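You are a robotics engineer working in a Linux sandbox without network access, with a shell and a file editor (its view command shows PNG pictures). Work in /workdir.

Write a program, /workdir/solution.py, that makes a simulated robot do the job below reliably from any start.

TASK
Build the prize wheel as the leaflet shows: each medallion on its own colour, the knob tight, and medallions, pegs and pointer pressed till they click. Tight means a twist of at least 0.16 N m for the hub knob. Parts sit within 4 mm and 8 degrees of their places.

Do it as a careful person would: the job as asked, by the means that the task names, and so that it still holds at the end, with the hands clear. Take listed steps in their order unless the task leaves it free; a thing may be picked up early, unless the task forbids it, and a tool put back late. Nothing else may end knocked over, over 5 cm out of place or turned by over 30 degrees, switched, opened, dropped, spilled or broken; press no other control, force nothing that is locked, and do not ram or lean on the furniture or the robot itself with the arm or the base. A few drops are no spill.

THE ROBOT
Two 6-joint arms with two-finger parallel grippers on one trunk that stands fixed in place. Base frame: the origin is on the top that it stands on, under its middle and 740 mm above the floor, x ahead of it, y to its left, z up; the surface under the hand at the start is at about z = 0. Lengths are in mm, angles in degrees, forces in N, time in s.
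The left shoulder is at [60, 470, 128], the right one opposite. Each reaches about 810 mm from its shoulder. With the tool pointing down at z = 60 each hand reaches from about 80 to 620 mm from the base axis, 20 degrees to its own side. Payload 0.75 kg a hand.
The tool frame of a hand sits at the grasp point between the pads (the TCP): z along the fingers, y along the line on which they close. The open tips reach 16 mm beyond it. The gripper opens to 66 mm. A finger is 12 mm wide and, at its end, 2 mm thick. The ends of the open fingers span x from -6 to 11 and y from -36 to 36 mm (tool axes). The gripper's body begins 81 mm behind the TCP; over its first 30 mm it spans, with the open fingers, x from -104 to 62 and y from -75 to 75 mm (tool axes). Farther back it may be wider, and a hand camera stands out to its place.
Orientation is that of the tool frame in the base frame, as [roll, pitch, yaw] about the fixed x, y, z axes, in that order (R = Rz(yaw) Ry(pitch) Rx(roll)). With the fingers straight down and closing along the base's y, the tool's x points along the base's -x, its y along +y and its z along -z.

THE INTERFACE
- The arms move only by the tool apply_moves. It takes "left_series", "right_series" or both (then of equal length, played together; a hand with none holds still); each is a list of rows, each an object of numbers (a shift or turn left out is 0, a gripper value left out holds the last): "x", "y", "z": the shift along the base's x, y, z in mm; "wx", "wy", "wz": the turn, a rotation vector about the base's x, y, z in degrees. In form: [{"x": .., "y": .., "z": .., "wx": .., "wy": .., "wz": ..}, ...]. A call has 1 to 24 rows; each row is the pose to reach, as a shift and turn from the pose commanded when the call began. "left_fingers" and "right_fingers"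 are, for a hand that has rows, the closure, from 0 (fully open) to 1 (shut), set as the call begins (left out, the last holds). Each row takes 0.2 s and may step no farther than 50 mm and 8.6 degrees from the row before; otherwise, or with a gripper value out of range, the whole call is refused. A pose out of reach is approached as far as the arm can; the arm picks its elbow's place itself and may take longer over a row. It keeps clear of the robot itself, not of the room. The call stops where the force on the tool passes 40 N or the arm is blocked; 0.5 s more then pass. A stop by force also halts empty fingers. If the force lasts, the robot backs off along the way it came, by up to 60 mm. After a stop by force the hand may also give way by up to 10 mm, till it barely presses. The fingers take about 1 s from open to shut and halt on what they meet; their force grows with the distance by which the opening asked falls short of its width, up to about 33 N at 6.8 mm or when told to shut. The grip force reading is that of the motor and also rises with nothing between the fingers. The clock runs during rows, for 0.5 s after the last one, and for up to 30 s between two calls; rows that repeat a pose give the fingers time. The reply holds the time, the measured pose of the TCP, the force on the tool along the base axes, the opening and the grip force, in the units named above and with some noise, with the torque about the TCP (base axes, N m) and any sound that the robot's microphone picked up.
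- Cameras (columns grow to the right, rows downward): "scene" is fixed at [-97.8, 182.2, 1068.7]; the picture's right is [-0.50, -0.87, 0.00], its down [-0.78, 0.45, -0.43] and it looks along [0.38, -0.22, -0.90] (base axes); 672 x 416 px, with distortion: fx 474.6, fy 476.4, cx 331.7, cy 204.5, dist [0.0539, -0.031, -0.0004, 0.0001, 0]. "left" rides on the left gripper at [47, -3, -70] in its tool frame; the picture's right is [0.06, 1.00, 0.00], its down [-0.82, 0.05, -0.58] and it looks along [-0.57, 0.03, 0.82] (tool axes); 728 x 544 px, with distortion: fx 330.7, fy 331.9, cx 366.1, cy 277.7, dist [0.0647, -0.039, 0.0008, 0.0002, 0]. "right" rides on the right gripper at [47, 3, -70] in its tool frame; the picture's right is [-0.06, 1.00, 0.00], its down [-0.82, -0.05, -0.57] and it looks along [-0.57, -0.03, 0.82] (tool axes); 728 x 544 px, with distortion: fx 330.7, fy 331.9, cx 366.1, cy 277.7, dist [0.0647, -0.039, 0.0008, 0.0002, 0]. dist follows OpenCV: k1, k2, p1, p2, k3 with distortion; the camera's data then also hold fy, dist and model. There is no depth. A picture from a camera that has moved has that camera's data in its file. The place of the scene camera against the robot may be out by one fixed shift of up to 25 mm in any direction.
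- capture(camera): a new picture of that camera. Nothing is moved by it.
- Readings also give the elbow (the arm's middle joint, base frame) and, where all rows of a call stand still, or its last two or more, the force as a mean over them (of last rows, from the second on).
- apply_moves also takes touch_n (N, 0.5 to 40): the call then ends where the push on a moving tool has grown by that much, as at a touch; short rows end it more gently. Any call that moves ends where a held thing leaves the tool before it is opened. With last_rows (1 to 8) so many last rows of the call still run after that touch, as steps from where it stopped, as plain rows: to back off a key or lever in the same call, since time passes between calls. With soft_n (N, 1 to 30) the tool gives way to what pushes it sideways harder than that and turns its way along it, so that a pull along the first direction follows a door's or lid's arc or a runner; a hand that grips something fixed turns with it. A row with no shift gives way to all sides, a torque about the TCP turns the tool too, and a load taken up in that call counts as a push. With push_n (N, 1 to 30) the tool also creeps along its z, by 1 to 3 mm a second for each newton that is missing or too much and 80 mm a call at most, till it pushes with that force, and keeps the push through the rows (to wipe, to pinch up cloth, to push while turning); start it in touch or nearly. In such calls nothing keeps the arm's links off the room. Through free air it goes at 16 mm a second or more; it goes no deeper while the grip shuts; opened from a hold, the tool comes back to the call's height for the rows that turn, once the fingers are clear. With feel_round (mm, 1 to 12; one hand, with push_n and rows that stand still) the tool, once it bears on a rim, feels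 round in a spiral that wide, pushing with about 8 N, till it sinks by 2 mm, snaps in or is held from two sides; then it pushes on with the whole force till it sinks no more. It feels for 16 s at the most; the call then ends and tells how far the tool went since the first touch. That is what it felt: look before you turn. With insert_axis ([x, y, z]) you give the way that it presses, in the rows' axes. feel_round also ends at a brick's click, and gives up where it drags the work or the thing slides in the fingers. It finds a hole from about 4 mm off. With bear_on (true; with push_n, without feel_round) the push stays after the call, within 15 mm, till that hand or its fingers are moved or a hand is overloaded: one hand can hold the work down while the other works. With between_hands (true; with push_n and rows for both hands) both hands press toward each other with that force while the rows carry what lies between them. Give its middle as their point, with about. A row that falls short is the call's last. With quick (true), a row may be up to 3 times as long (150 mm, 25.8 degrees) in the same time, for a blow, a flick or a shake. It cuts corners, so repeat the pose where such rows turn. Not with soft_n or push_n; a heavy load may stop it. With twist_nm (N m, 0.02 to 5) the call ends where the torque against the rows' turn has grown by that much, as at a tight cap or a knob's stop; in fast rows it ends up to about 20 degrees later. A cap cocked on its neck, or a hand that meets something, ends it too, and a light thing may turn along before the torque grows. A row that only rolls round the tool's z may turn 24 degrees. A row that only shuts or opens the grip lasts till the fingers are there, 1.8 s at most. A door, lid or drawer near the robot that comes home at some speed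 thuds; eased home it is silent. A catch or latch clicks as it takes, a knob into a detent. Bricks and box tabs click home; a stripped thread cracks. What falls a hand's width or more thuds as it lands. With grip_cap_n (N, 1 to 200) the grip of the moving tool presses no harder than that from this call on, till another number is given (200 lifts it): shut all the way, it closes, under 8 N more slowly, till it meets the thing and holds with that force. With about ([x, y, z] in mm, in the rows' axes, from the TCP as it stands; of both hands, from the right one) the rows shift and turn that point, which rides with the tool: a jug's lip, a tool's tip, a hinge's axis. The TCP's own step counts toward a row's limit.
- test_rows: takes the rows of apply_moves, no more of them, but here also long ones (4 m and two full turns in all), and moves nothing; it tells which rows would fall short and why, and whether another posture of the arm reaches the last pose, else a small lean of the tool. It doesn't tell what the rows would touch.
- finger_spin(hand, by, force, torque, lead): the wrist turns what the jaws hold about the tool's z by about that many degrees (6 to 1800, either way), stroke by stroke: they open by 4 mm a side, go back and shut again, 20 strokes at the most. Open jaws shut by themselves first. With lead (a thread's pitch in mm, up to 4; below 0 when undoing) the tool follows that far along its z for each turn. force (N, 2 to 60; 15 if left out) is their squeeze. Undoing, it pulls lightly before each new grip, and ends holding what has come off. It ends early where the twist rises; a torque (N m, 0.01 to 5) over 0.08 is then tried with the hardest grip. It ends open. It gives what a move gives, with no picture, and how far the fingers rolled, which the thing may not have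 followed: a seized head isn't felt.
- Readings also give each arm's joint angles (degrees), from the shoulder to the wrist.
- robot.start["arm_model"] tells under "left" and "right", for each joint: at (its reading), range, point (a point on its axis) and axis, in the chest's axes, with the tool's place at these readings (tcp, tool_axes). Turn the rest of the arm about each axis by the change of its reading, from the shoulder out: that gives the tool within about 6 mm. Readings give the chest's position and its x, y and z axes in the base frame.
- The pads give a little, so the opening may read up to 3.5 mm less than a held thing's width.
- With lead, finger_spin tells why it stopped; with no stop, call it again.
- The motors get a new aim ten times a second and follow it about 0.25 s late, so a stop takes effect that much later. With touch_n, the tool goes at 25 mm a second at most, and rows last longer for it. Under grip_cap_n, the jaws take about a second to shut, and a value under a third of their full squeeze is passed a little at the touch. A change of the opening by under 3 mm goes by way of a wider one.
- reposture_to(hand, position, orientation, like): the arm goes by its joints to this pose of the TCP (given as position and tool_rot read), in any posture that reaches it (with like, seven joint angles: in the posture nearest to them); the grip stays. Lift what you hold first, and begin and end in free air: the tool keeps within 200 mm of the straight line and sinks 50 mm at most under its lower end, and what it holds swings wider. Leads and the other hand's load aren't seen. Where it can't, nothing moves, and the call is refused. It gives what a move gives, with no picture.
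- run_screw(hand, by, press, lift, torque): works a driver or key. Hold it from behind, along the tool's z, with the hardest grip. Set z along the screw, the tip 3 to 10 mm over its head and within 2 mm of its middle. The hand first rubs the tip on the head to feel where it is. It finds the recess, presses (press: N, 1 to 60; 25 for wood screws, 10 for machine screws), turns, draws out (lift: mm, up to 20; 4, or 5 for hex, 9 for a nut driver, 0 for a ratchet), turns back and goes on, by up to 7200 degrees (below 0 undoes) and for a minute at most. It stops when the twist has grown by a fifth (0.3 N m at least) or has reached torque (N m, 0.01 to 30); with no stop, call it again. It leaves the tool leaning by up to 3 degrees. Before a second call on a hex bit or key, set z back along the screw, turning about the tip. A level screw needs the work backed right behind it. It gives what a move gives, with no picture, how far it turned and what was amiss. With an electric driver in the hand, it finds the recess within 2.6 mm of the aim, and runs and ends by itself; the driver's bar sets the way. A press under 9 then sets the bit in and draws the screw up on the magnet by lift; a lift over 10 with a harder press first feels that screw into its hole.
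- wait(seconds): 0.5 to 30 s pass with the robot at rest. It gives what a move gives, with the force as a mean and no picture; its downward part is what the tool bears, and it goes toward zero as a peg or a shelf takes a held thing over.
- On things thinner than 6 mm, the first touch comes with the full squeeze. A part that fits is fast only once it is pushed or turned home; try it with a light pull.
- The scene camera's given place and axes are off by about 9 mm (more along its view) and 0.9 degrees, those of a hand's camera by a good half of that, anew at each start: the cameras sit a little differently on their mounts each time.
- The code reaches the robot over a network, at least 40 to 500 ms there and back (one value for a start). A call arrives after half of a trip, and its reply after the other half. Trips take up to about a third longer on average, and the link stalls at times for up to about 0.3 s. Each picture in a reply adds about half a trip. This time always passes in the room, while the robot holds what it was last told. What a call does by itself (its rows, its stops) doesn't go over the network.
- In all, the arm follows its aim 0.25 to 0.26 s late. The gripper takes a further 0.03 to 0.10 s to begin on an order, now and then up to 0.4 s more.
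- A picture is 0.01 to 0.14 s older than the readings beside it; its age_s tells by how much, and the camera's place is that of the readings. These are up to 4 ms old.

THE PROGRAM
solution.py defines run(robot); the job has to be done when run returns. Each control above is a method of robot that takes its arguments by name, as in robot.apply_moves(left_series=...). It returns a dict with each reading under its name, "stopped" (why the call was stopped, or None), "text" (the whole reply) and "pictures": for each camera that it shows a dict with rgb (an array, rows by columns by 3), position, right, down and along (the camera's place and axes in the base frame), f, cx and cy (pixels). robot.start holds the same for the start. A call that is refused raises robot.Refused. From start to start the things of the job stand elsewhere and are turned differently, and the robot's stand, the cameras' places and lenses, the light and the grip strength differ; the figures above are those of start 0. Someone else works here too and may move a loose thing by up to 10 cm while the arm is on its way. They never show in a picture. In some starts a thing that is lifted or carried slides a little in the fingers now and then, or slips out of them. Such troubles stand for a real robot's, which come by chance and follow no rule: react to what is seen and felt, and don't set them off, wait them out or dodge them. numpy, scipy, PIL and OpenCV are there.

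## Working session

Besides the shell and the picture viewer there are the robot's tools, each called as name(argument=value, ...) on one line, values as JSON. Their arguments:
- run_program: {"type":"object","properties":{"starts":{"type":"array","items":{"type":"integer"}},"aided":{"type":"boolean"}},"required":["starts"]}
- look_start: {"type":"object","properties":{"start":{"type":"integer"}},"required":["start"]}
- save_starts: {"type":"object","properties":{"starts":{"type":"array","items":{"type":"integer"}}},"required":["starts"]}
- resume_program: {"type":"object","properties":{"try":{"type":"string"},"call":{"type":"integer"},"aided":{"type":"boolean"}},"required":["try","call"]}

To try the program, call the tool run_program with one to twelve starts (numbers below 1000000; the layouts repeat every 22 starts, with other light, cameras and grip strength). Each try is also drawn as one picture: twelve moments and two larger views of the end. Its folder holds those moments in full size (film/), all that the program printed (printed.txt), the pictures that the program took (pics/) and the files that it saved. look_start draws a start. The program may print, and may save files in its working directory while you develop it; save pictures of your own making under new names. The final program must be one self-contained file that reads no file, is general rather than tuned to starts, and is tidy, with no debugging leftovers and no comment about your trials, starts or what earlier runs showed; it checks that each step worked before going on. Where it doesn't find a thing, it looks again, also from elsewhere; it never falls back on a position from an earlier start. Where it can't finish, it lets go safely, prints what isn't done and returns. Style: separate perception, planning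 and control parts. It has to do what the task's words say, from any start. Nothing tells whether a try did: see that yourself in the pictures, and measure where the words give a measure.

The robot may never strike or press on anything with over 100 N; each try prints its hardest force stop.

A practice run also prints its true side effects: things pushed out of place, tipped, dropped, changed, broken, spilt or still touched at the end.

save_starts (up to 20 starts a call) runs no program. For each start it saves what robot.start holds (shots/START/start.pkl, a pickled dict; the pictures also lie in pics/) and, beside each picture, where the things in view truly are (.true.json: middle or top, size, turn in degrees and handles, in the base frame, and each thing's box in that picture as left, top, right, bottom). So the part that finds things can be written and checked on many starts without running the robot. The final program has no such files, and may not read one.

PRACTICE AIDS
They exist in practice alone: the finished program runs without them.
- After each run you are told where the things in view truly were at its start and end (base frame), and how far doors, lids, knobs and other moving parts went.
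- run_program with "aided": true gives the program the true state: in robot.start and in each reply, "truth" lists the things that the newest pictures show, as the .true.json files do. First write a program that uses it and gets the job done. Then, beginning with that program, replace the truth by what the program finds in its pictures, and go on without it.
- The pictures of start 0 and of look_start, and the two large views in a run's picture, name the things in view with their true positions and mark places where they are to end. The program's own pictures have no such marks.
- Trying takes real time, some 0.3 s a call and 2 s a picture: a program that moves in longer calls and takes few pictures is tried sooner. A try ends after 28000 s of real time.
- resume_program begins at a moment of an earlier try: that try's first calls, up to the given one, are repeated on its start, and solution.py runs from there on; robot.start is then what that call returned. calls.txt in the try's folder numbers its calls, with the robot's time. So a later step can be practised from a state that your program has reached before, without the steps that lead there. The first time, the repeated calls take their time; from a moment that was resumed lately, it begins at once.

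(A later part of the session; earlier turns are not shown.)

View /workdir/runs/040_start1/film.png

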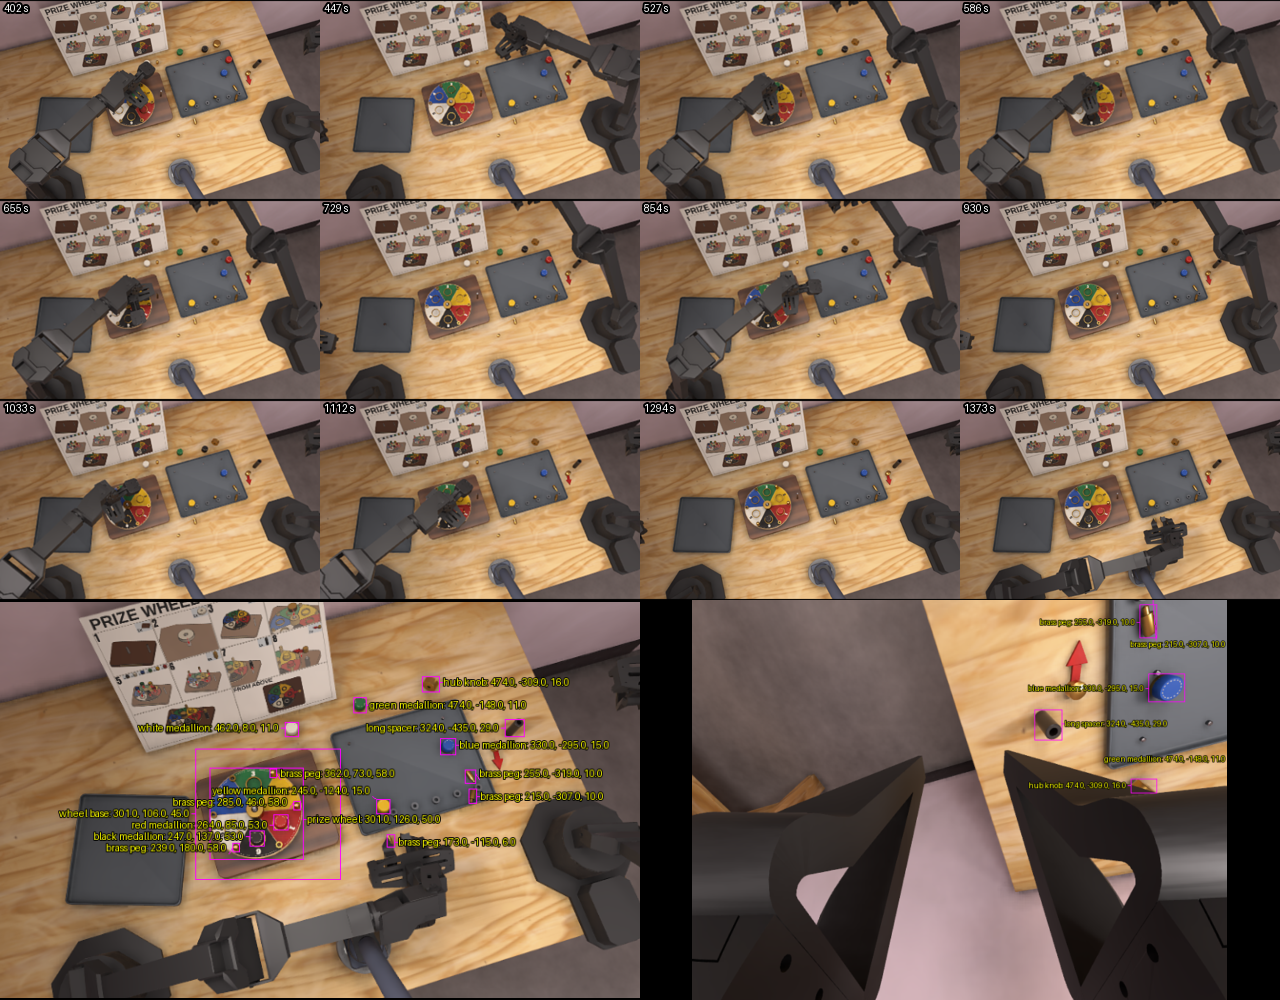

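```bash
cd /workdir && wc -l src/*.py && cat src/a_*.py src/b_*.py src/c_*.py
```

```text
    98 src/a_geometry.py
    88 src/b_kinematics.py
   257 src/c_shapes.py
   392 src/d_vision.py
   116 src/e_parts.py
   268 src/f_bench.py
   371 src/g_planning.py
   193 src/h_control.py
   472 src/i_job.py
  2255 total
import itertools
from dataclasses import dataclass, replace
from functools import cached_property, lru_cache

import cv2
import numpy as np
from scipy.linalg import block_diag
from scipy.ndimage import gaussian_filter, maximum_filter
from scipy.spatial.transform import Rotation

# =============================================================================================
# Geometry. Lengths are in mm, angles in degrees, poses are 4 x 4 matrices.
# =============================================================================================

UP = np.array([0.0, 0.0, 1.0])


def rot(vector):
    return cv2.Rodrigues(np.radians(np.array(vector, float)))[0]


def rotvec(matrix):
    return Rotation.from_matrix(matrix[:3, :3]).as_rotvec(degrees=True)


def pose(position=(0, 0, 0), axes=None):
    result = np.eye(4)
    result[:3, 3] = position
    if axes is not None:
        result[:3, :3] = axes
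    return result


def nudge(vector):
    """The pose made of a shift (first three numbers) and a rotation vector (last three)."""
    return pose(vector[:3], rot(vector[3:]))


def inverse(frame):
    return pose(-frame[:3, :3].T @ frame[:3, 3], frame[:3, :3].T)


def carry(frame, points):
    return np.asarray(points, float) @ frame[:3, :3].T + frame[:3, 3]


def shifted(frame, shift):
    return pose(frame[:3, 3] + shift, frame[:3, :3])


def turned(frame, turn, about):
    """The frame after a turn (rotation vector) about a point, both in the parent's axes."""
    return pose(about, rot(turn)) @ pose(-np.asarray(about, float)) @ frame


def gap(goal, frame):
    """Shift and turn, in the parent's axes, that lead from the frame to the goal."""
    return np.r_[goal[:3, 3] - frame[:3, 3], rotvec(goal[:3, :3] @ frame[:3, :3].T)]


def length(vectors):
    return np.linalg.norm(vectors, axis=-1)


def unit(vectors):
    return vectors / (length(vectors)[..., None] + 1e-12)


def polar(radius, angle, z=0.0):
    return np.array([radius * np.cos(np.radians(angle)), radius * np.sin(np.radians(angle)), z])


def heading(vector):
    return np.degrees(np.arctan2(vector[1], vector[0]))


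def wrap(angle, period=360):
    return (angle + period / 2) % period - period / 2


def swing(source, target):
    """The shortest turn that takes one direction to another."""
    axis = np.cross(source, target)
    return unit(axis) * np.degrees(np.arctan2(length(axis), np.dot(source, target)))


def level(position, yaw=0.0):
    return pose(position, rot([0, 0, yaw]))


def spokes(count):
    angles = np.arange(count) * 2 * np.pi / count
    return np.c_[np.cos(angles), np.sin(angles), np.zeros(count)]


def lathe(*profile, at=(0, 0, 0)):
    """Corner points of a convex solid of revolution, given as (radius, height) pairs."""
    return np.vstack([spokes(32) * radius + UP * z for radius, z in profile]) + at


def offset(frame, other):
    """The nudge that leads from a frame to another."""
    relative = inverse(frame) @ other
    return np.r_[relative[:3, 3], rotvec(relative)]


def transfer(source, target):
    """The matrix that turns a small nudge of one frame into that of a frame fixed to it."""
    relative = inverse(target) @ source
    axes = relative[:3, :3]
    lever = np.radians(np.cross(relative[:3, 3], axes.T).T)
    return np.block([[axes, lever], [np.zeros((3, 3)), axes]])


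def grid(xs, ys, z=0.0):
    return np.stack(np.meshgrid(xs, ys, [z], indexing="ij"), -1).reshape(-1, 3)


def hand_axes(yaw, lean=0.0):
    """Tool axes with the fingers down, facing `yaw`, their tips leaning ahead by `lean`."""
    return rot([0, 0, yaw]) @ rot([0, 180 - lean, 0])


class Linkage:
    """Kinematics of one arm. Joint angles are signed alike for both arms."""

    MOVING = [0, 1, 3, 4, 5, 6]

    def __init__(self, model, chest):
        points = np.array(model["point"])[self.MOVING]
        axes = np.array(model["axis"])[self.MOVING]
        upper, fore, hand = points[2] - points[1], points[4] - points[2], model["tcp"] - points[4]
        self.shoulder = points[1] + chest
        self.upper, self.fore, self.hand = length(np.array([upper, fore, hand]))
        self.signs = np.sign([axes[0, 2], 1, 1, axes[3] @ fore, 1, axes[5] @ hand])
        self.crank = swing(UP, upper) @ axes[1] - model["at"][1]
        self.low, self.high = np.array(model["range"])[self.MOVING].T

    def chain(self, joints):
        """The tool's pose, a point on each joint's axis, and those axes."""
        waist = rot([0, 0, joints[0]])
        elbow = self.shoulder + waist @ rot([0, joints[1] + self.crank, 0])[:, 2] * self.upper
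        fore = waist @ rot([0, joints[1] + joints[2] - 90, 0]) @ rot([joints[3], 0, 0])
        wrist = elbow + fore[:, 0] * self.fore
        tool = fore @ rot([0, joints[4] + 90, 0]) @ rot([0, 0, joints[5]])
        points = np.array([self.shoulder, self.shoulder, elbow, wrist, wrist, wrist])
        axes = np.array([UP, waist[:, 1], waist[:, 1], fore[:, 0], fore[:, 1], tool[:, 2]])
        return pose(wrist + tool[:, 2] * self.hand, tool), points, axes

    def tool(self, joints):
        return self.chain(joints)[0]

    def jacobian(self, joints):
        """The nudge of the tool for one degree of each joint."""
        tool, points, axes = self.chain(joints)
        shifts = np.radians(np.cross(axes, tool[:3, 3] - points))
        return np.hstack([shifts @ tool[:3, :3], axes @ tool[:3, :3]]).T

    def burden(self, joints):
        """How much the arm's weight loads each joint; about 1 in a middling posture."""
        tool, points, axes = self.chain(joints)
        shares = np.array([[0, 0, 1], [.3, .5, .2], [0, .75, .25], [0, 0, 1], [0, 0, 1], [0, 0, 1]])
        centres = shares @ np.array([points[2], points[3], tool[:3, 3]])
        return -np.cross(axes, centres - points)[:, 2] / 300

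    def solve(self, tool, margin=0.0):
        """Joint angles for a tool pose, so far inside their ranges, or None."""
        wrist = tool[:3, 3] - tool[:3, 2] * self.hand - self.shoulder
        span = length(wrist)
        if not 60 < span < self.upper + self.fore - 1 - margin:
            return None
        inner = np.arccos((self.upper ** 2 + span ** 2 - self.fore ** 2) / (2 * self.upper * span))
        outer = np.arccos((self.fore ** 2 + span ** 2 - self.upper ** 2) / (2 * self.fore * span))
        upper, fore = np.degrees(np.arccos(wrist[2] / span) + np.array([-inner, outer]))
        rest = rot([0, 90 - fore, 0]) @ rot([0, 0, -heading(wrist)]) @ tool[:3, :3]
        twist, spin = heading([-rest[2, 2], rest[1, 2]]), heading([-rest[0, 0], rest[0, 1]])
        bend = np.degrees(np.arccos(np.clip(rest[0, 2], -1, 1)))
        joints = np.array([heading(wrist), upper - self.crank, fore - upper + self.crank,
                           twist, bend, spin])
        inside = np.all((joints > self.low + margin) & (joints < self.high - margin))
        return joints if inside else None

    def sharpen(self, joints, tool):
        """Rough joint angles, mended so that they give the tool's pose."""
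        jacobian, miss = self.jacobian(joints), offset(self.tool(joints), tool)
        return joints + np.linalg.solve(jacobian.T @ jacobian + np.eye(6) / 100, jacobian.T @ miss)


# =============================================================================================
# Shapes: what the kit's pieces and the robot's fingers look like.
# =============================================================================================

# For each colour its tone (see `tone`) less that of the table's wood, and how far it scatters.
TONES = {"wood": [(0, 0, -.02), (.07, .09, .11)], "grey": [(-.2, .37, -.21), (.07, .07, .1)],
         "brown": [(.11, .15, -.22), (.08, .08, .1)], "brass": [(.08, -.36, -.26), (.16, .22, .22)],
         "red": [(.9, .23, -.25), (.2, .12, .17)], "yellow": [(-.09, -.55, -.02), (.09, .27, .12)],
         "green": [(-.77, -.11, -.25), (.2, .12, .17)], "blue": [(-.54, .9, -.2), (.15, .15, .17)],
         "white": [(-.18, .31, .12), (.09, .08, .12)], "black": [(-.08, .25, -.52), (.09, .13, .15)]}
SECTORS = ["red", "yellow", "green", "blue", "white", "black"]

WIDE_OPEN = 66.0
PAD, TIP = 3.3, 16.0  # tool x of the middle of the fingers, tool z of their ends
GRIP = np.array([PAD, 0, TIP - 5])  # the point of the tool at which parts are pinched
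REST = np.array([0.0, -30, 112, 0, 98, 0])  # a folded posture with the hand high

AXLE_AT, POST_AT = pose([-20, 0, 22]), pose([102, 0, 22])  # on the base


def slab(half_x, half_y, corner, *heights):
    """Corner points of a plate with rounded corners."""
    arcs = spokes(32) @ rot([0, 0, 1e-3])
    ring = arcs * corner + np.sign(arcs) * [half_x - corner, half_y - corner, 0]
    return np.vstack([ring * [1, side, 1] + UP * z for z in heights for side in (1, -1)])


def silhouette(corners, eye, toward, count):
    """Points along the outline of a convex solid, with directions along it and out of it."""
    local = (corners - eye) @ rot(swing(UP, toward))
    flat = (local[:, :2] / local[:, 2:]).astype(np.float32)
    ring = corners[cv2.convexHull(flat, returnPoints=False)[:, 0]]
    sides = np.roll(ring, -1, 0) - ring
    ends = np.cumsum(length(sides))
    places = (np.arange(count) + 0.5) * ends[-1] / count
    index = np.searchsorted(ends, places)
    along = unit(sides)[index]
    points = (ring + sides)[index] + along * (places - ends[index])[:, None]
    out = unit(np.cross(along, points - eye))
    return points, along, out * np.sign(np.sum(out * (points - corners.mean(0)), 1))[:, None]


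@dataclass
class Block:
    """An obstacle: a box with rounded corners that stands on its frame."""
    frame: np.ndarray
    half_x: float
    half_y: float
    height: float
    corner: float = 0.0


def drum(at, radius, height):
    return Block(pose(at), radius, radius, height, radius)


@dataclass
class Edges:
    """Points on a shape's edges. Inside lies `paint`: colours, "darker", or None for any change."""
    points: np.ndarray
    along: np.ndarray
    out: np.ndarray
    width: np.ndarray = 3.0
    paint: np.ndarray = None


class Plate:
    """A flat thing that is darker than the table: the base or a tray."""

    def __init__(self, half_x, half_y, corner, floor, rim, colour, fittings=()):
        self.size, self.floor = np.array([half_x, half_y, rim]), floor
        self.corners = slab(half_x, half_y, corner, 1, rim)
        square = spokes(32) / np.abs(spokes(32)).max(1, keepdims=True)
        self.patches = [(square * (self.size + margin) + UP * rim * share, name)
                        for margin, share, name in [(-60, 1, colour), (-28, 1, colour),
                                                    (-8, 1, colour), (10, .5, "wood"),
                                                    (22, .5, "wood")]]
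        self.blocks = [Block(np.eye(4), half_x, half_y, floor, corner), *fittings]
        for side in (1, -1) if rim > floor else ():
            self.blocks += [Block(pose([side * (half_x - 2), 0, 0]), 3, half_y, rim + 1, 3),
                            Block(pose([0, side * (half_y - 2), 0]), half_x, 3, rim + 1, 3)]

    def edges(self, view, frame):
        outline = silhouette(self.corners, carry(inverse(frame), view.eye), UP, 200)
        return Edges(*outline, paint="darker")


class Leaflet:
    """The leaflet on its stand. Its frame lies at the middle of its foot; it leans back along x."""

    HALF_WIDTH, HEIGHT, LEAN = 210, 300, 30

    def __init__(self):
        self.slope = rot([0, self.LEAN - 90, 0])
        self.corners = grid((0, self.HEIGHT), (-self.HALF_WIDTH, self.HALF_WIDTH)) @ self.slope.T
        middle = pose(axes=self.slope) @ pose([self.HEIGHT / 2, 0, -150])
        self.blocks = [Block(middle, self.HEIGHT / 2, self.HALF_WIDTH, 150)]
        across = np.linspace(-1, 1, 15) * (self.HALF_WIDTH - 9)
        margins = np.vstack([grid([9, 20], across), grid(range(30, 300, 30), across[[0, -1]])])
        around = np.vstack([grid([-10, -25], across), grid([5], across[[0, -1]] * 1.15)])
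        self.patches = [(margins @ self.slope.T, "white"), (around, "wood")]

    def edges(self, view, frame):
        outline = silhouette(self.corners, carry(inverse(frame), view.eye), self.slope[:, 2], 200)
        return Edges(*outline, paint=view.colour(carry(frame, self.patches[0][0]))[None])


class Fingers:
    """The outline of both fingers as the hand's camera sees it, in the tool frame."""

    OUTLINE = np.array([[18.4, 150, -34], [18.4, 24.3, -34], [14.7, 15.7, -15], [8.67, 1.53, 16],
                        [8.67, 0, 16], [-1.27, -.05, 16], [-19.96, 5.14, -35.2], [-36.5, 9.8, -80],
                        [-36.5, 200, -80]])

    def __init__(self, opening):
        self.sides = [(self.OUTLINE + [0, opening / 2, 0]) * [1, side, 1] for side in (1, -1)]

    def edges(self, view, frame):
        rows = []
        for corners, side in zip(self.sides, (1, -1)):
            for first, count, out in ((2, 20, side), (4, 12, -side), (5, 20, -side)):
                run = corners[first + 1] - corners[first]
                rows += [(corners[first] + share * run, unit(run), (0, out, 0))
                         for share in np.linspace(.08, .92, count)]
        return Edges(*np.array(rows).transpose(1, 0, 2))


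class Kind:
    """A sort of small part: convex solids, each with its colour, that stand on the origin.

    It is held by its first solid, at the height `pinch`. Creases are circles that show on it:
    radius, height, and slope of the normal there."""

    def __init__(self, name, pinch, solids, creases=()):
        self.name, self.pinch, self.solids, self.creases = name, pinch, solids, creases
        self.corners = np.vstack([corners for corners, _ in solids])
        self.radius, _, self.height = solids[0][0].max(0)
        self.blocks = []
        for corners, _ in solids:
            half = np.ptp(corners, axis=0) / 2
            self.blocks.append(Block(pose(corners.min(0) + half * [1, 1, 0]), *half[:2],
                                     2 * half[2], half[:2].min()))

    def outlines(self, eye, spacing):
        """For each solid, the edge points that lie on the outline of the whole."""
        cones = [silhouette(corners, eye, unit(corners.mean(0) - eye),
                            int(2 * length(np.ptp(corners, axis=0)) / spacing) + 6)
                 for corners, _ in self.solids]
        for cone in cones:
            rows = np.array(cone)
            for other in cones:
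                if other is not cone:
                    rows = rows[:, np.max((rows[0] - eye) @ other[2].T, 1) > .05]
            yield rows

    def edges(self, view, frame):
        eye = carry(inverse(frame), view.eye)
        rows = list(self.outlines(eye, 1))
        for radius, z, slope in self.creases:
            out = spokes(int(6 * radius))
            points, (aside, upward, _) = out * radius + UP * z, polar(1, slope)
            shown = np.sum(unit(eye - points) * (out * aside + UP * upward), 1) > .25
            rows.append(np.array([points, np.cross(UP, out), out])[:, shown])
        return Edges(*np.hstack(rows))


class Wheel(Kind):
    """The wheel with its painted face, rings and sockets. Its x axis runs through the red sector.

    `fitted` gives the top and the radius of each part on it, which hides what lies behind."""

    RADIUS, FACE, PAINTED = 92.0, 8.8, 90.0
    RING_AT, RING_INNER, RING_OUTER, RING_TOP = 55.0, 14.0, 16.5, 14.8
    SOCKET_AT, SOCKET_OUTER, SOCKET_TOP = 82.0, 7.0, 17.0
    HUB, HUB_TOP = 17.0, 32.0

    def __init__(self, fitted=()):
        spots = [(28, 0), (33, 14), (33, -14), (48, 24), (48, -24), (62, 23), (62, -23),
                 (73, 17), (73, -17), (81, 12), (81, -12), (83, 20), (83, -20)]
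        self.patches = [(np.array([polar(r, 60 * k + a, self.FACE) for r, a in spots]), name)
                        for k, name in enumerate(SECTORS)]
        self.rings = [polar(self.RING_AT, 60 * k, self.RING_TOP) for k in range(6)]
        self.sockets = [polar(self.SOCKET_AT, 60 * k + 30, self.SOCKET_TOP) for k in range(6)]
        self.uprights = [(UP * (self.HUB_TOP - 3), 18)] + [(s - 2 * UP, 8.5) for s in self.sockets]
        self.uprights += fitted
        drums = [(self.HUB, UP * self.HUB_TOP), (self.RADIUS, UP * self.FACE)]
        drums += [(self.RING_OUTER, top) for top in self.rings]
        drums += [(self.SOCKET_OUTER, top) for top in self.sockets]
        super().__init__("wheel", 17, [(lathe((radius, -top[2]), (radius, 0), at=top), "brass")
                                       for radius, top in drums])

    def outlines(self, eye):
        def circle(centre, radius, count, outward, side, width):
            out = spokes(count)
            points = centre + out * radius
            shown = np.sum((eye - points) * out, 1) * side >= 0
            return np.c_[points, np.cross(UP, out), out * outward, np.full(count, width)][shown]

        yield circle(UP * self.FACE, self.PAINTED, 120, 1, 0, 6)
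        yield circle(UP * self.HUB_TOP, self.HUB - .5, 36, -1, -1, 4)
        for k, side in itertools.product(range(6), (1, -1)):
            along, out = polar(1, 30 + 60 * k), polar(side, 120 + 60 * k)
            yield np.array([np.r_[along * r + UP * self.FACE - out / 2, along, out, 4]
                            for r in np.linspace(22, 72, 14)])
        for ring in self.rings:
            yield circle(ring, self.RING_OUTER, 28, -1, -1, 2)
            yield circle(ring, self.RING_INNER, 28, 1, 1, 2)

    def edges(self, view, frame):
        eye = carry(inverse(frame), view.eye)
        rows = np.vstack(list(self.outlines(eye)))
        for top, radius in self.uprights:
            sight, apart = eye - rows[:, :3], top - rows[:, :3]
            limit = np.clip(apart[:, 2] / sight[:, 2], 0, 1)
            share = np.sum((apart * sight)[:, :2], 1) / np.sum(sight[:, :2] ** 2, 1)
            passing = length((apart - sight * np.clip(share, 0, limit)[:, None])[:, :2])
            rows = rows[(passing > radius) | (limit == 0)]
        inside = rows[:, :3] - rows[:, 6:9] - eye
        beneath = eye + inside * (self.FACE - eye[2]) / inside[:, 2:]
        paints = np.array([view.colour(carry(frame, spots)) for spots, _ in self.patches])
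        sector = np.round(heading(beneath.T) / 60).astype(int) % 6
        return Edges(rows[:, :3], rows[:, 3:6], rows[:, 6:9], rows[:, 9], paints[sector])


def flat(outline, height):
    return np.array([(x, y * side, z) for x, y in outline for side in (1, -1) for z in (0, height)])


BEARING = Kind("bearing", 7, [(lathe((26.5, 0), (27.2, 1), (27.2, 11), (26.5, 12)), "white")],
               [(6.6, 12, 90)])
KNOB = Kind("knob", 8, [(lathe((15.3, 0), (16.2, 1), (16.2, 14.5), (12, 17), (5, 18)), "brass")],
            [(16.2, 14.5, 0)])
MEDALLIONS = [Kind(name + " medallion", 15, [(lathe((13.05, 6.9), (13.05, 19.9), (12.1, 21)), name),
                                            (lathe((12.7, 0), (13.4, 1.2), (13.4, 6.9)), name)],
                   [(13.05, 6.9, 0), (12.1, 21, 45)]) for name in SECTORS]
PEG = Kind("peg", 18, [(lathe((5.95, 8.7), (5.95, 26.7), (4.8, 30)), "brass"),
                      (lathe((1.6, 0), (2.7, 1.2), (2.7, 8.7)), "brass")], [(4.8, 30, 30)])
SPACER = Kind("spacer", 42, [(lathe((8.4, 0), (8.9, 1), (8.9, 57), (8.4, 58)), "black")],
              [(4.4, 58, 90)])
POINTER = Kind("pointer", 12, [(lathe((10, 0), (10, 16.7), (5, 19)), "brass"),
                              (flat([(9, 4.9), (26.3, 4.9)], 4.2), "red"),
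                              (flat([(26.3, 11.9), (50.2, 0)], 4.2), "red")], [(10, 16.7, 0)])
KINDS = [BEARING, KNOB, *MEDALLIONS, PEG, SPACER, POINTER]

AXLE = Kind("axle", 0, [(lathe((6, 0), (6, 41), (4, 43)), "grey"),
                        (lathe((4, 43), (4, 51), (3, 52)), "grey")])
POST = Kind("post", 0, [(lathe((4, 0), (4, 67), (2.5, 69)), "grey")])
SOCKET = Kind("socket", 0, [(lathe((7, 0), (7, 8)), "brass")], [(7, 8, 45), (3.7, 8, 90)])
WHEEL, LEAFLET = Wheel(), Leaflet()
BASE = Plate(125, 105, 16, 22, 21.5, "brown",
             [drum(AXLE_AT[:3, 3], 6, 52), drum(POST_AT[:3, 3], 4, 69)])
WHEEL_TRAY = Plate(109, 109, 8.5, 4, 12, "grey")
PARTS_TRAY = Plate(144, 114, 8.5, 4, 12, "grey",
                   [drum([x, -82, 0], 8, 12) for x in range(-115, 116, 46)]
                   + [drum([x, y, 0], 3, 9) for x, y in ((-110, 82), (16, 82), (94, 82), (87, 1))])
```

```bash
cd /workdir && cat src/d_*.py
```

```text
# =============================================================================================
# Perception, first part: pictures, and fitting shapes to them.
# =============================================================================================

def tone(rgb):
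    """Redness, blueness and brightness, as logarithms, so that light and cast are offsets."""
    logs = np.log(np.asarray(rgb, np.float32) + 10)
    return logs @ np.array([[1, 0, .15], [-1, -1, .15], [0, 1, .15]], np.float32)


def sample(image, pixels, method=cv2.INTER_LINEAR):
    if not pixels.size:
        return np.zeros(pixels.shape[:-1] + image.shape[2:], image.dtype)
    places = np.clip(pixels, -9, 9999).astype(np.float32).reshape(-1, pixels.shape[-2], 2)
    return cv2.remap(image, places, None, method).reshape(pixels.shape[:-1] + image.shape[2:])


class View:
    """A picture freed of distortion, with the pose of its camera."""

    def __init__(self, picture):
        self.focal = np.array([picture["f"], picture.get("fy", picture["f"])])
        self.centre = np.array([picture["cx"], picture["cy"]])
        matrix = np.r_[np.c_[np.diag(self.focal), self.centre], [[0, 0, 1]]]
        rows, columns = picture["rgb"].shape[:2]
        u, v = cv2.initUndistortRectifyMap(matrix, np.array(picture.get("dist", np.zeros(5))),
                                           None, matrix, (columns, rows), cv2.CV_32FC1)
        self.rgb = cv2.remap(picture["rgb"], u, v, cv2.INTER_CUBIC, None, cv2.BORDER_REPLICATE)
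        self.clear = ((u > 2) & (v > 2) & (u < columns - 3) & (v < rows - 3)).astype(np.uint8)
        axes = np.array([picture["right"], picture["down"], picture["along"]]).T
        self.pose = pose(picture["position"], Rotation.from_matrix(axes).as_matrix())
        self.rig = self.joints = None

    @property
    def eye(self):
        return self.pose[:3, 3]

    def project(self, points, camera=None):
        local = carry(inverse(self.pose if camera is None else camera), points)
        return local[..., :2] / np.maximum(local[..., 2:], 1) * self.focal + self.centre

    def shows(self, pixels):
        inside = np.clip(pixels, 0, np.array(self.clear.shape[::-1]) - 1)
        u, v = np.moveaxis(np.round(inside).astype(int), -1, 0)
        return (self.clear[v, u] > 0) & np.all(inside == pixels, -1)

    def hide(self, outline, margin):
        corners = [np.clip(self.project(outline), -9000, 9000).astype(np.int32)]
        cv2.fillPoly(self.clear, corners, 0)
        cv2.polylines(self.clear, corners, True, 0, 2 * margin)

    def colour(self, points):
        pixels = self.project(points)
        seen = sample(self.rgb, pixels)[self.shows(pixels)]
        return np.median(seen, 0) if len(seen) else np.zeros(3)

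    @cached_property
    def wood(self):
        """The tone of the table, which serves as white balance."""
        tones = tone(self.rgb[::4, ::4][self.clear[::4, ::4] > 0])
        red, blue, bright = tones.T
        woody = tones[(red + blue < -.04) & (blue < -.15) & (red > 0) & (bright > 2)]
        return np.median(np.vstack([woody, np.tile([.22, -.36, 2.3], (100, 1))]), 0)

    @cached_property
    def labels(self):
        """For each pixel, 1 + the index of the nearest of TONES; 0 where nothing is seen."""
        tones = tone(cv2.blur(self.rgb, (3, 3))) - np.float32(self.wood)
        misfits = [np.square(tones - np.float32(known)) @ np.float32([1, 1, .5])
                   for known, _ in TONES.values()]
        return (np.argmin(misfits, 0) + 1).astype(np.uint8) * self.clear

    @cached_property
    def likeness(self):
        """For each colour, a picture of how surely the pixels have it, from 0 to 255."""
        tones, odds = tone(cv2.GaussianBlur(self.rgb, (3, 3), .7)) - np.float32(self.wood), []
        for known, scatter in np.float32(list(TONES.values())):
            misfit = 1 + np.square(tones - known) @ (scatter ** -2 / 6)
            odds.append(1 / (np.square(np.square(misfit)) * scatter.prod()))
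        rivals = sum(odds[:3]) + sum(odds[3:]) / 4
        return {name: np.uint8(255 * odd / (.75 * odd + rivals))
                for name, odd in list(zip(TONES, odds))[3:]}

    def across(self, points, along, out):
        """Pixels of edge points, outward normals there, and pixels per mm along those."""
        pixels = self.project(points)
        normals = unit(self.project(points + .1 * along) - pixels)[:, ::-1] * [1, -1]
        scale = 10 * np.sum((self.project(points + .1 * out) - pixels) * normals, 1)
        return pixels, normals * np.where(scale < 0, -1, 1)[:, None], np.abs(scale)


def agreement(view, shape, frame, nudges):
    """After each nudge of a shape, the share of its colour patches that a picture bears out."""
    points = np.vstack([spots for spots, _ in shape.patches])
    expected = [list(TONES).index(name) + 1 for spots, name in shape.patches for _ in spots]
    turns = Rotation.from_rotvec(nudges[:, 3:], degrees=True).as_matrix()
    moved = points @ turns.transpose(0, 2, 1) + nudges[:, None, :3]
    found = sample(view.labels, view.project(carry(frame, moved)), cv2.INTER_NEAREST)
    return np.sum(found == expected, 1) / (np.sum(found > 0, 1) + 8)


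def search(view, shape, frame, covariance):
    """The pose, within an uncertainty, at which a shape's colours agree best with a picture."""
    chance = np.random.default_rng(0)
    root, best = np.linalg.cholesky(covariance), np.zeros((1, 6))
    for count, spread in ((3000, 1.2), (800, .4), (600, .25), (600, .15), (600, .08), (600, .04)):
        tries = np.vstack([best, chance.choice(best, count) + chance.normal(0, spread, (count, 6))])
        scores = agreement(view, shape, frame, tries @ root.T) - .002 * np.sum(tries ** 2, 1)
        best = tries[np.argsort(-scores)[:20]]
    return frame @ nudge(root @ best[0]), scores.max()


def step(profiles, window):
    """At each place of each profile, the mean after it less the mean before it."""
    total = np.cumsum(profiles, 1)
    rows, places = np.ogrid[:profiles.shape[0], :profiles.shape[1]]
    window = np.reshape(window, (-1, 1))
    at = [total[rows, np.clip(places + shift, 0, profiles.shape[1] - 1)]
          for shift in (window, 0, -1, -1 - window)]
    return ((at[0] - at[1] - at[2] + at[3]).T / window.T).T


def evidence(view, frame, edges, reach):
    """How much each half pixel across each edge point looks like that edge, from 0 to 1."""
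    axes = frame[:3, :3].T
    pixels, normals, scale = view.across(carry(frame, edges.points), edges.along @ axes,
                                         edges.out @ axes)
    steps = np.arange(-2 * reach - 17, 2 * reach + 18) / 2
    places = pixels[:, None] + normals[:, None] * steps[:, None]
    beside = normals[:, None, ::-1] * [1, -1]
    profiles = np.mean([sample(view.rgb, places + beside * d) for d in (-1, 0, 1)], 0)
    wide = np.clip(scale * edges.width * 2, 3, 16).astype(int)
    if edges.paint is None:
        sharp = 200 * length(step(tone(profiles), 2))
        fitting = np.minimum(length(step(tone(profiles), 4)) / .2, 1)
    elif isinstance(edges.paint, str):
        sharp = np.maximum(step(profiles[..., :2].mean(-1), 2), 0)
        fitting = np.clip(step(np.log(profiles[..., :2].mean(-1) + 10), 4) / .35, 0, 1)
    else:
        sharp = length(step(profiles, 2))
        foreign = np.minimum(length(tone(profiles) - tone(edges.paint)[:, None]) / .3, 1)
        fitting = np.maximum(step(foreign, wide), 0)
    strength = (fitting * sharp / (maximum_filter(sharp, (1, 7)) + 8)) ** 2
    hidden = maximum_filter(~view.shows(places), (1, 7))
    return pixels, normals, np.where(hidden, 0, strength)[:, 17:-17]


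@dataclass
class Fit:
    """A fitted pose, what the picture alone tells about it, and how many edge points agree."""
    frame: np.ndarray
    information: np.ndarray
    matched: float
    share: float


def align(view, shape, guess, covariance, reaches, begin=None):
    """Draws a shape's edges to those in a picture, looking ever less far (pixels) for them."""
    frame, prior = guess if begin is None else begin, np.linalg.inv(covariance)
    for reach in reaches:
        edges = shape.edges(view, frame)
        pixels, normals, strength = evidence(view, frame, edges, reach)
        jacobian = np.array([np.sum((view.project(carry(frame @ nudge(d), edges.points)) - pixels)
                                    * normals, 1) * 100 for d in np.eye(6) / 100]).T
        steps, change = np.arange(-2 * reach, 2 * reach + 1) / 2, np.zeros(6)
        pull = prior @ offset(frame, guess)
        for spread in np.repeat([.6, .4, .28], 4) * reach:
            likely = strength * np.exp(-.5 * ((steps - (jacobian @ change)[:, None]) / spread) ** 2)
            mass = likely.sum(1)
            trust, aim = mass / (mass + .3), likely @ steps / (mass + 1e-9)
            weighted = jacobian.T * trust / (1 + spread) ** 2
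            change = np.linalg.solve(weighted @ jacobian + prior, weighted @ aim + pull)
        frame = frame @ nudge(change)
    return Fit(frame, weighted @ jacobian, trust.sum(), trust.sum() / (view.shows(pixels).sum() + 5))


def variances(*deviations):
    return np.diag(np.square(np.hstack(deviations)).astype(float))


def in_sight(view, shape, frame):
    """How many of a shape's edge points lie in a picture."""
    return view.shows(view.project(carry(frame, shape.edges(view, frame).points))).sum()


def recognise(view, shape, guess, covariance):
    """The fit of a large thing near a guess, found by its colours if need be; else None."""
    if in_sight(view, shape, guess) < 60:
        return None
    fits = [align(view, shape, guess, covariance, (8, 4, 3))]
    doubt = np.sqrt(np.trace(covariance[:3, :3]) + 3 * np.trace(covariance[3:, 3:]))
    if doubt > 5 or fits[0].share < .4:
        begin = search(view, shape, guess, covariance + variances(3, 3, 2, .5, .5, .5))[0]
        fits += [align(view, shape, guess, 4 * covariance, reaches, begin)
                 for reaches in ((16, 8, 4, 3), (6, 4, 3))]
    fit = max(fits, key=lambda fit: fit.matched)
    if isinstance(shape, Wheel):  # its edges repeat with every sector; its colours don't
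        turns = np.outer(range(6), [0, 0, 0, 0, 0, 60])
        best = np.argmax(agreement(view, shape, fit.frame, turns) + .15 * np.eye(6)[0])
        if best:
            fit = align(view, shape, fit.frame @ nudge(turns[best]), covariance, (4, 3))
    trace("sight", shape, guess, fit, doubt)  # DEV
    return fit if fit.share > .3 and fit.matched > 30 else None


@dataclass
class Estimate:
    """A pose, the covariance of a nudge of it, and the share of edges that last bore it out."""
    frame: np.ndarray
    covariance: np.ndarray
    share: float = 0.0

    def at(self, place):
        """The estimate of a frame that is fixed to this one."""
        lever = transfer(np.eye(4), place)
        return Estimate(self.frame @ place, lever @ self.covariance @ lever.T, self.share)

    def loosened(self, centre, *deviations):
        """With further doubt, given as a nudge of another frame."""
        lever = transfer(centre, self.frame)
        return replace(self, covariance=self.covariance + lever @ variances(*deviations) @ lever.T)

    def updated(self, fit):
        information = np.linalg.inv(self.covariance) + fit.information
        return Estimate(fit.frame, np.linalg.inv(information), fit.share)

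    def refined(self, view, shape, count=6):
        """With what a picture tells about a small shape, fitted from several first guesses."""
        root = np.linalg.cholesky(self.covariance)
        tries = np.vstack([np.zeros(6), np.random.default_rng(0).normal(0, 1, (count - 1, 6))])
        fits = [align(view, shape, self.frame, self.covariance, (7, 4, 3, 2),
                      self.frame @ nudge(root @ draw)) for draw in tries]
        return self.updated(max(fits, key=lambda fit: fit.matched - np.sum(
            np.linalg.solve(root, offset(self.frame, fit.frame)) ** 2) / 2))


# =============================================================================================
# Perception, second part: where the cameras and the large things truly are.
# =============================================================================================

WOBBLE = (.4, .4, .4, .1, .1, .1)  # how far a calibrated camera's pose errs from picture to picture


class SceneRig:
    """The fixed camera. Its unknowns are a nudge of its given pose."""

    def __init__(self, view):
        self.given = view.pose
        self.values, self.deviations = np.zeros(6), np.array([15, 15, 20, .8, .8, .8])

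    def camera(self, joints):
        return self.given @ nudge(self.values)

    def sensitivity(self, joints):
        return np.eye(6)


class HandRig:
    """An arm with its camera. Unknown are each joint's offset and give, and the camera's seat."""

    SAG = np.array([0, 1.02, .58, .5, .5, 0])  # degrees for each unit of burden

    def __init__(self, linkage, mount):
        self.linkage, self.given = linkage, mount
        self.values = np.zeros(18)
        self.deviations = np.array([2.5, 1, 1, 4, 2, 2.5,
                                    .01, .3, .3, .3, .3, .01,
                                    4, 4, 8, .5, .5, .5])

    @property
    def mount(self):
        return self.given @ nudge(self.values[12:])

    def error(self, joints):
        """The true joint angles less their readings."""
        return self.values[:6] + self.values[6:12] * self.linkage.burden(joints)

    def order(self, joints):
        """The joint angles to command so that the arm balances at the given true ones."""
        return joints - self.error(joints) - self.SAG * self.linkage.burden(joints)

    def camera(self, joints):
        """The camera's pose at these readings; without readings, its pose on the tool."""
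        if joints is None:
            return self.mount
        return self.linkage.tool(joints + self.error(joints)) @ self.mount

    def sensitivity(self, joints):
        """The nudge of the camera for a unit change of each unknown."""
        if joints is None:
            return np.eye(18)[12:]
        motion = transfer(np.eye(4), self.mount) @ self.linkage.jacobian(joints + self.values[:6])
        return np.hstack([motion, motion * self.linkage.burden(joints), np.eye(6)])


class Landmark:
    """A thing of known shape. Its unknowns are a nudge of a first guess at its pose."""

    def __init__(self, shape, guess, deviations):
        self.shape, self.guess = shape, guess
        self.values, self.deviations = np.zeros(6), np.array(deviations, float)

    @property
    def frame(self):
        return self.guess @ nudge(self.values)


class Calibration:
    """Finds the unknowns of rigs and landmarks that best explain all sightings."""

    def __init__(self):
        self.slots, self.sightings = {}, []
        self.covariance = np.zeros((0, 0))

    def add(self, unknown):
        first = len(self.covariance)
        self.slots[unknown] = slice(first, first + len(unknown.values))
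        self.covariance = block_diag(self.covariance, variances(unknown.deviations))
        return unknown

    def begin(self, view):
        """Finds the large things in the scene camera's picture, and returns them as landmarks."""
        self.add(view.rig)
        marks = []
        for shape, at, yaw, turn in ((BASE, (320, 50, 0), -90, 10),
                                     (PARTS_TRAY, (320, -250, 0), -90, 10),
                                     (WHEEL, (320, 330, 4), -90, 70), (WHEEL_TRAY, None, 0, 25),
                                     (LEAFLET, (500, 50, 0), 0, 5)):
            spread, at = (80, at) if at else (8, marks[-1].frame[:3, 3] * [1, 1, 0])
            frame, _ = search(view, shape, level(at, yaw), variances(spread, spread, .01, .01, .01, turn))
            marks.append(self.add(Landmark(shape, level([*frame[:2, 3], at[2]], heading(frame[:, 0])),
                                           [30, 30, .2, .03, .03, 6])))
            self.sight(view, marks[-1])
        return marks

    def predict(self, rig, joints, landmark):
        """The landmark's pose in the camera's frame, and its nudge for each unknown."""
        relative = inverse(rig.camera(joints)) @ landmark.frame
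        jacobian = np.zeros((6, len(self.covariance)))
        jacobian[:, self.slots[landmark]] = np.eye(6)
        jacobian[:, self.slots[rig]] = -transfer(np.eye(4), relative) @ rig.sensitivity(joints)
        return relative, jacobian

    def note(self, view, joints, landmark, fit, wobble):
        relative = inverse(view.pose) @ fit.frame
        information = np.linalg.solve(np.eye(6) + fit.information @ wobble, fit.information)
        self.sightings.append((view.rig, joints, landmark, relative, information))
        self.solve()
        view.pose = view.rig.camera(view.joints)

    def sight(self, view, landmark):
        """Looks for a landmark about where it should be, and learns from it if it is there."""
        relative, jacobian = self.predict(view.rig, view.joints, landmark)
        lever = transfer(np.eye(4), relative)
        wobble = lever @ variances(WOBBLE) @ lever.T
        covariance = jacobian @ self.covariance @ jacobian.T + 4 * wobble
        fit = recognise(view, landmark.shape, landmark.frame, covariance)
        if fit:
            self.note(view, view.joints, landmark, fit, wobble)
        return fit

    def sight_fingers(self, view, opening):
        """Learns how the camera sits on the hand from the fingers in its picture."""
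        rig = view.rig
        lever = transfer(rig.mount, np.eye(4))
        covariance = lever @ variances(1.5 * rig.deviations[12:]) @ lever.T
        guess = view.pose @ inverse(rig.given)
        fit = max((align(view, Fingers(opening), guess, covariance, (50, 24, 12, 6, 3),
                         shifted(guess, view.pose[:3, 2] * depth))
                   for depth in (-18, -9, 0, 9, 18)), key=lambda fit: fit.matched)
        trace("fingers", view, fit)  # DEV
        if fit.share > .55:
            tool = self.add(Landmark(None, np.eye(4), [.2, .2, .2, .1, .1, .1]))
            self.note(view, None, tool, fit, np.zeros((6, 6)))
        return fit.share > .55

    def solve(self):
        prior = np.hstack([unknown.deviations for unknown in self.slots]) ** -2.0
        for stage in range(4):
            normal = np.diag(prior)
            pull = -prior * np.hstack([unknown.values for unknown in self.slots])
            for rig, joints, landmark, seen, information in self.sightings:
                relative, jacobian = self.predict(rig, joints, landmark)
                miss = offset(relative, seen)
                weight = 1 / (1 + miss @ information @ miss / 15) if stage else 1
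                normal += weight * jacobian.T @ information @ jacobian
                pull += weight * jacobian.T @ information @ miss
            self.covariance = np.linalg.inv(normal)
            for unknown, slot in self.slots.items():
                unknown.values = unknown.values + self.covariance[slot] @ pull
```

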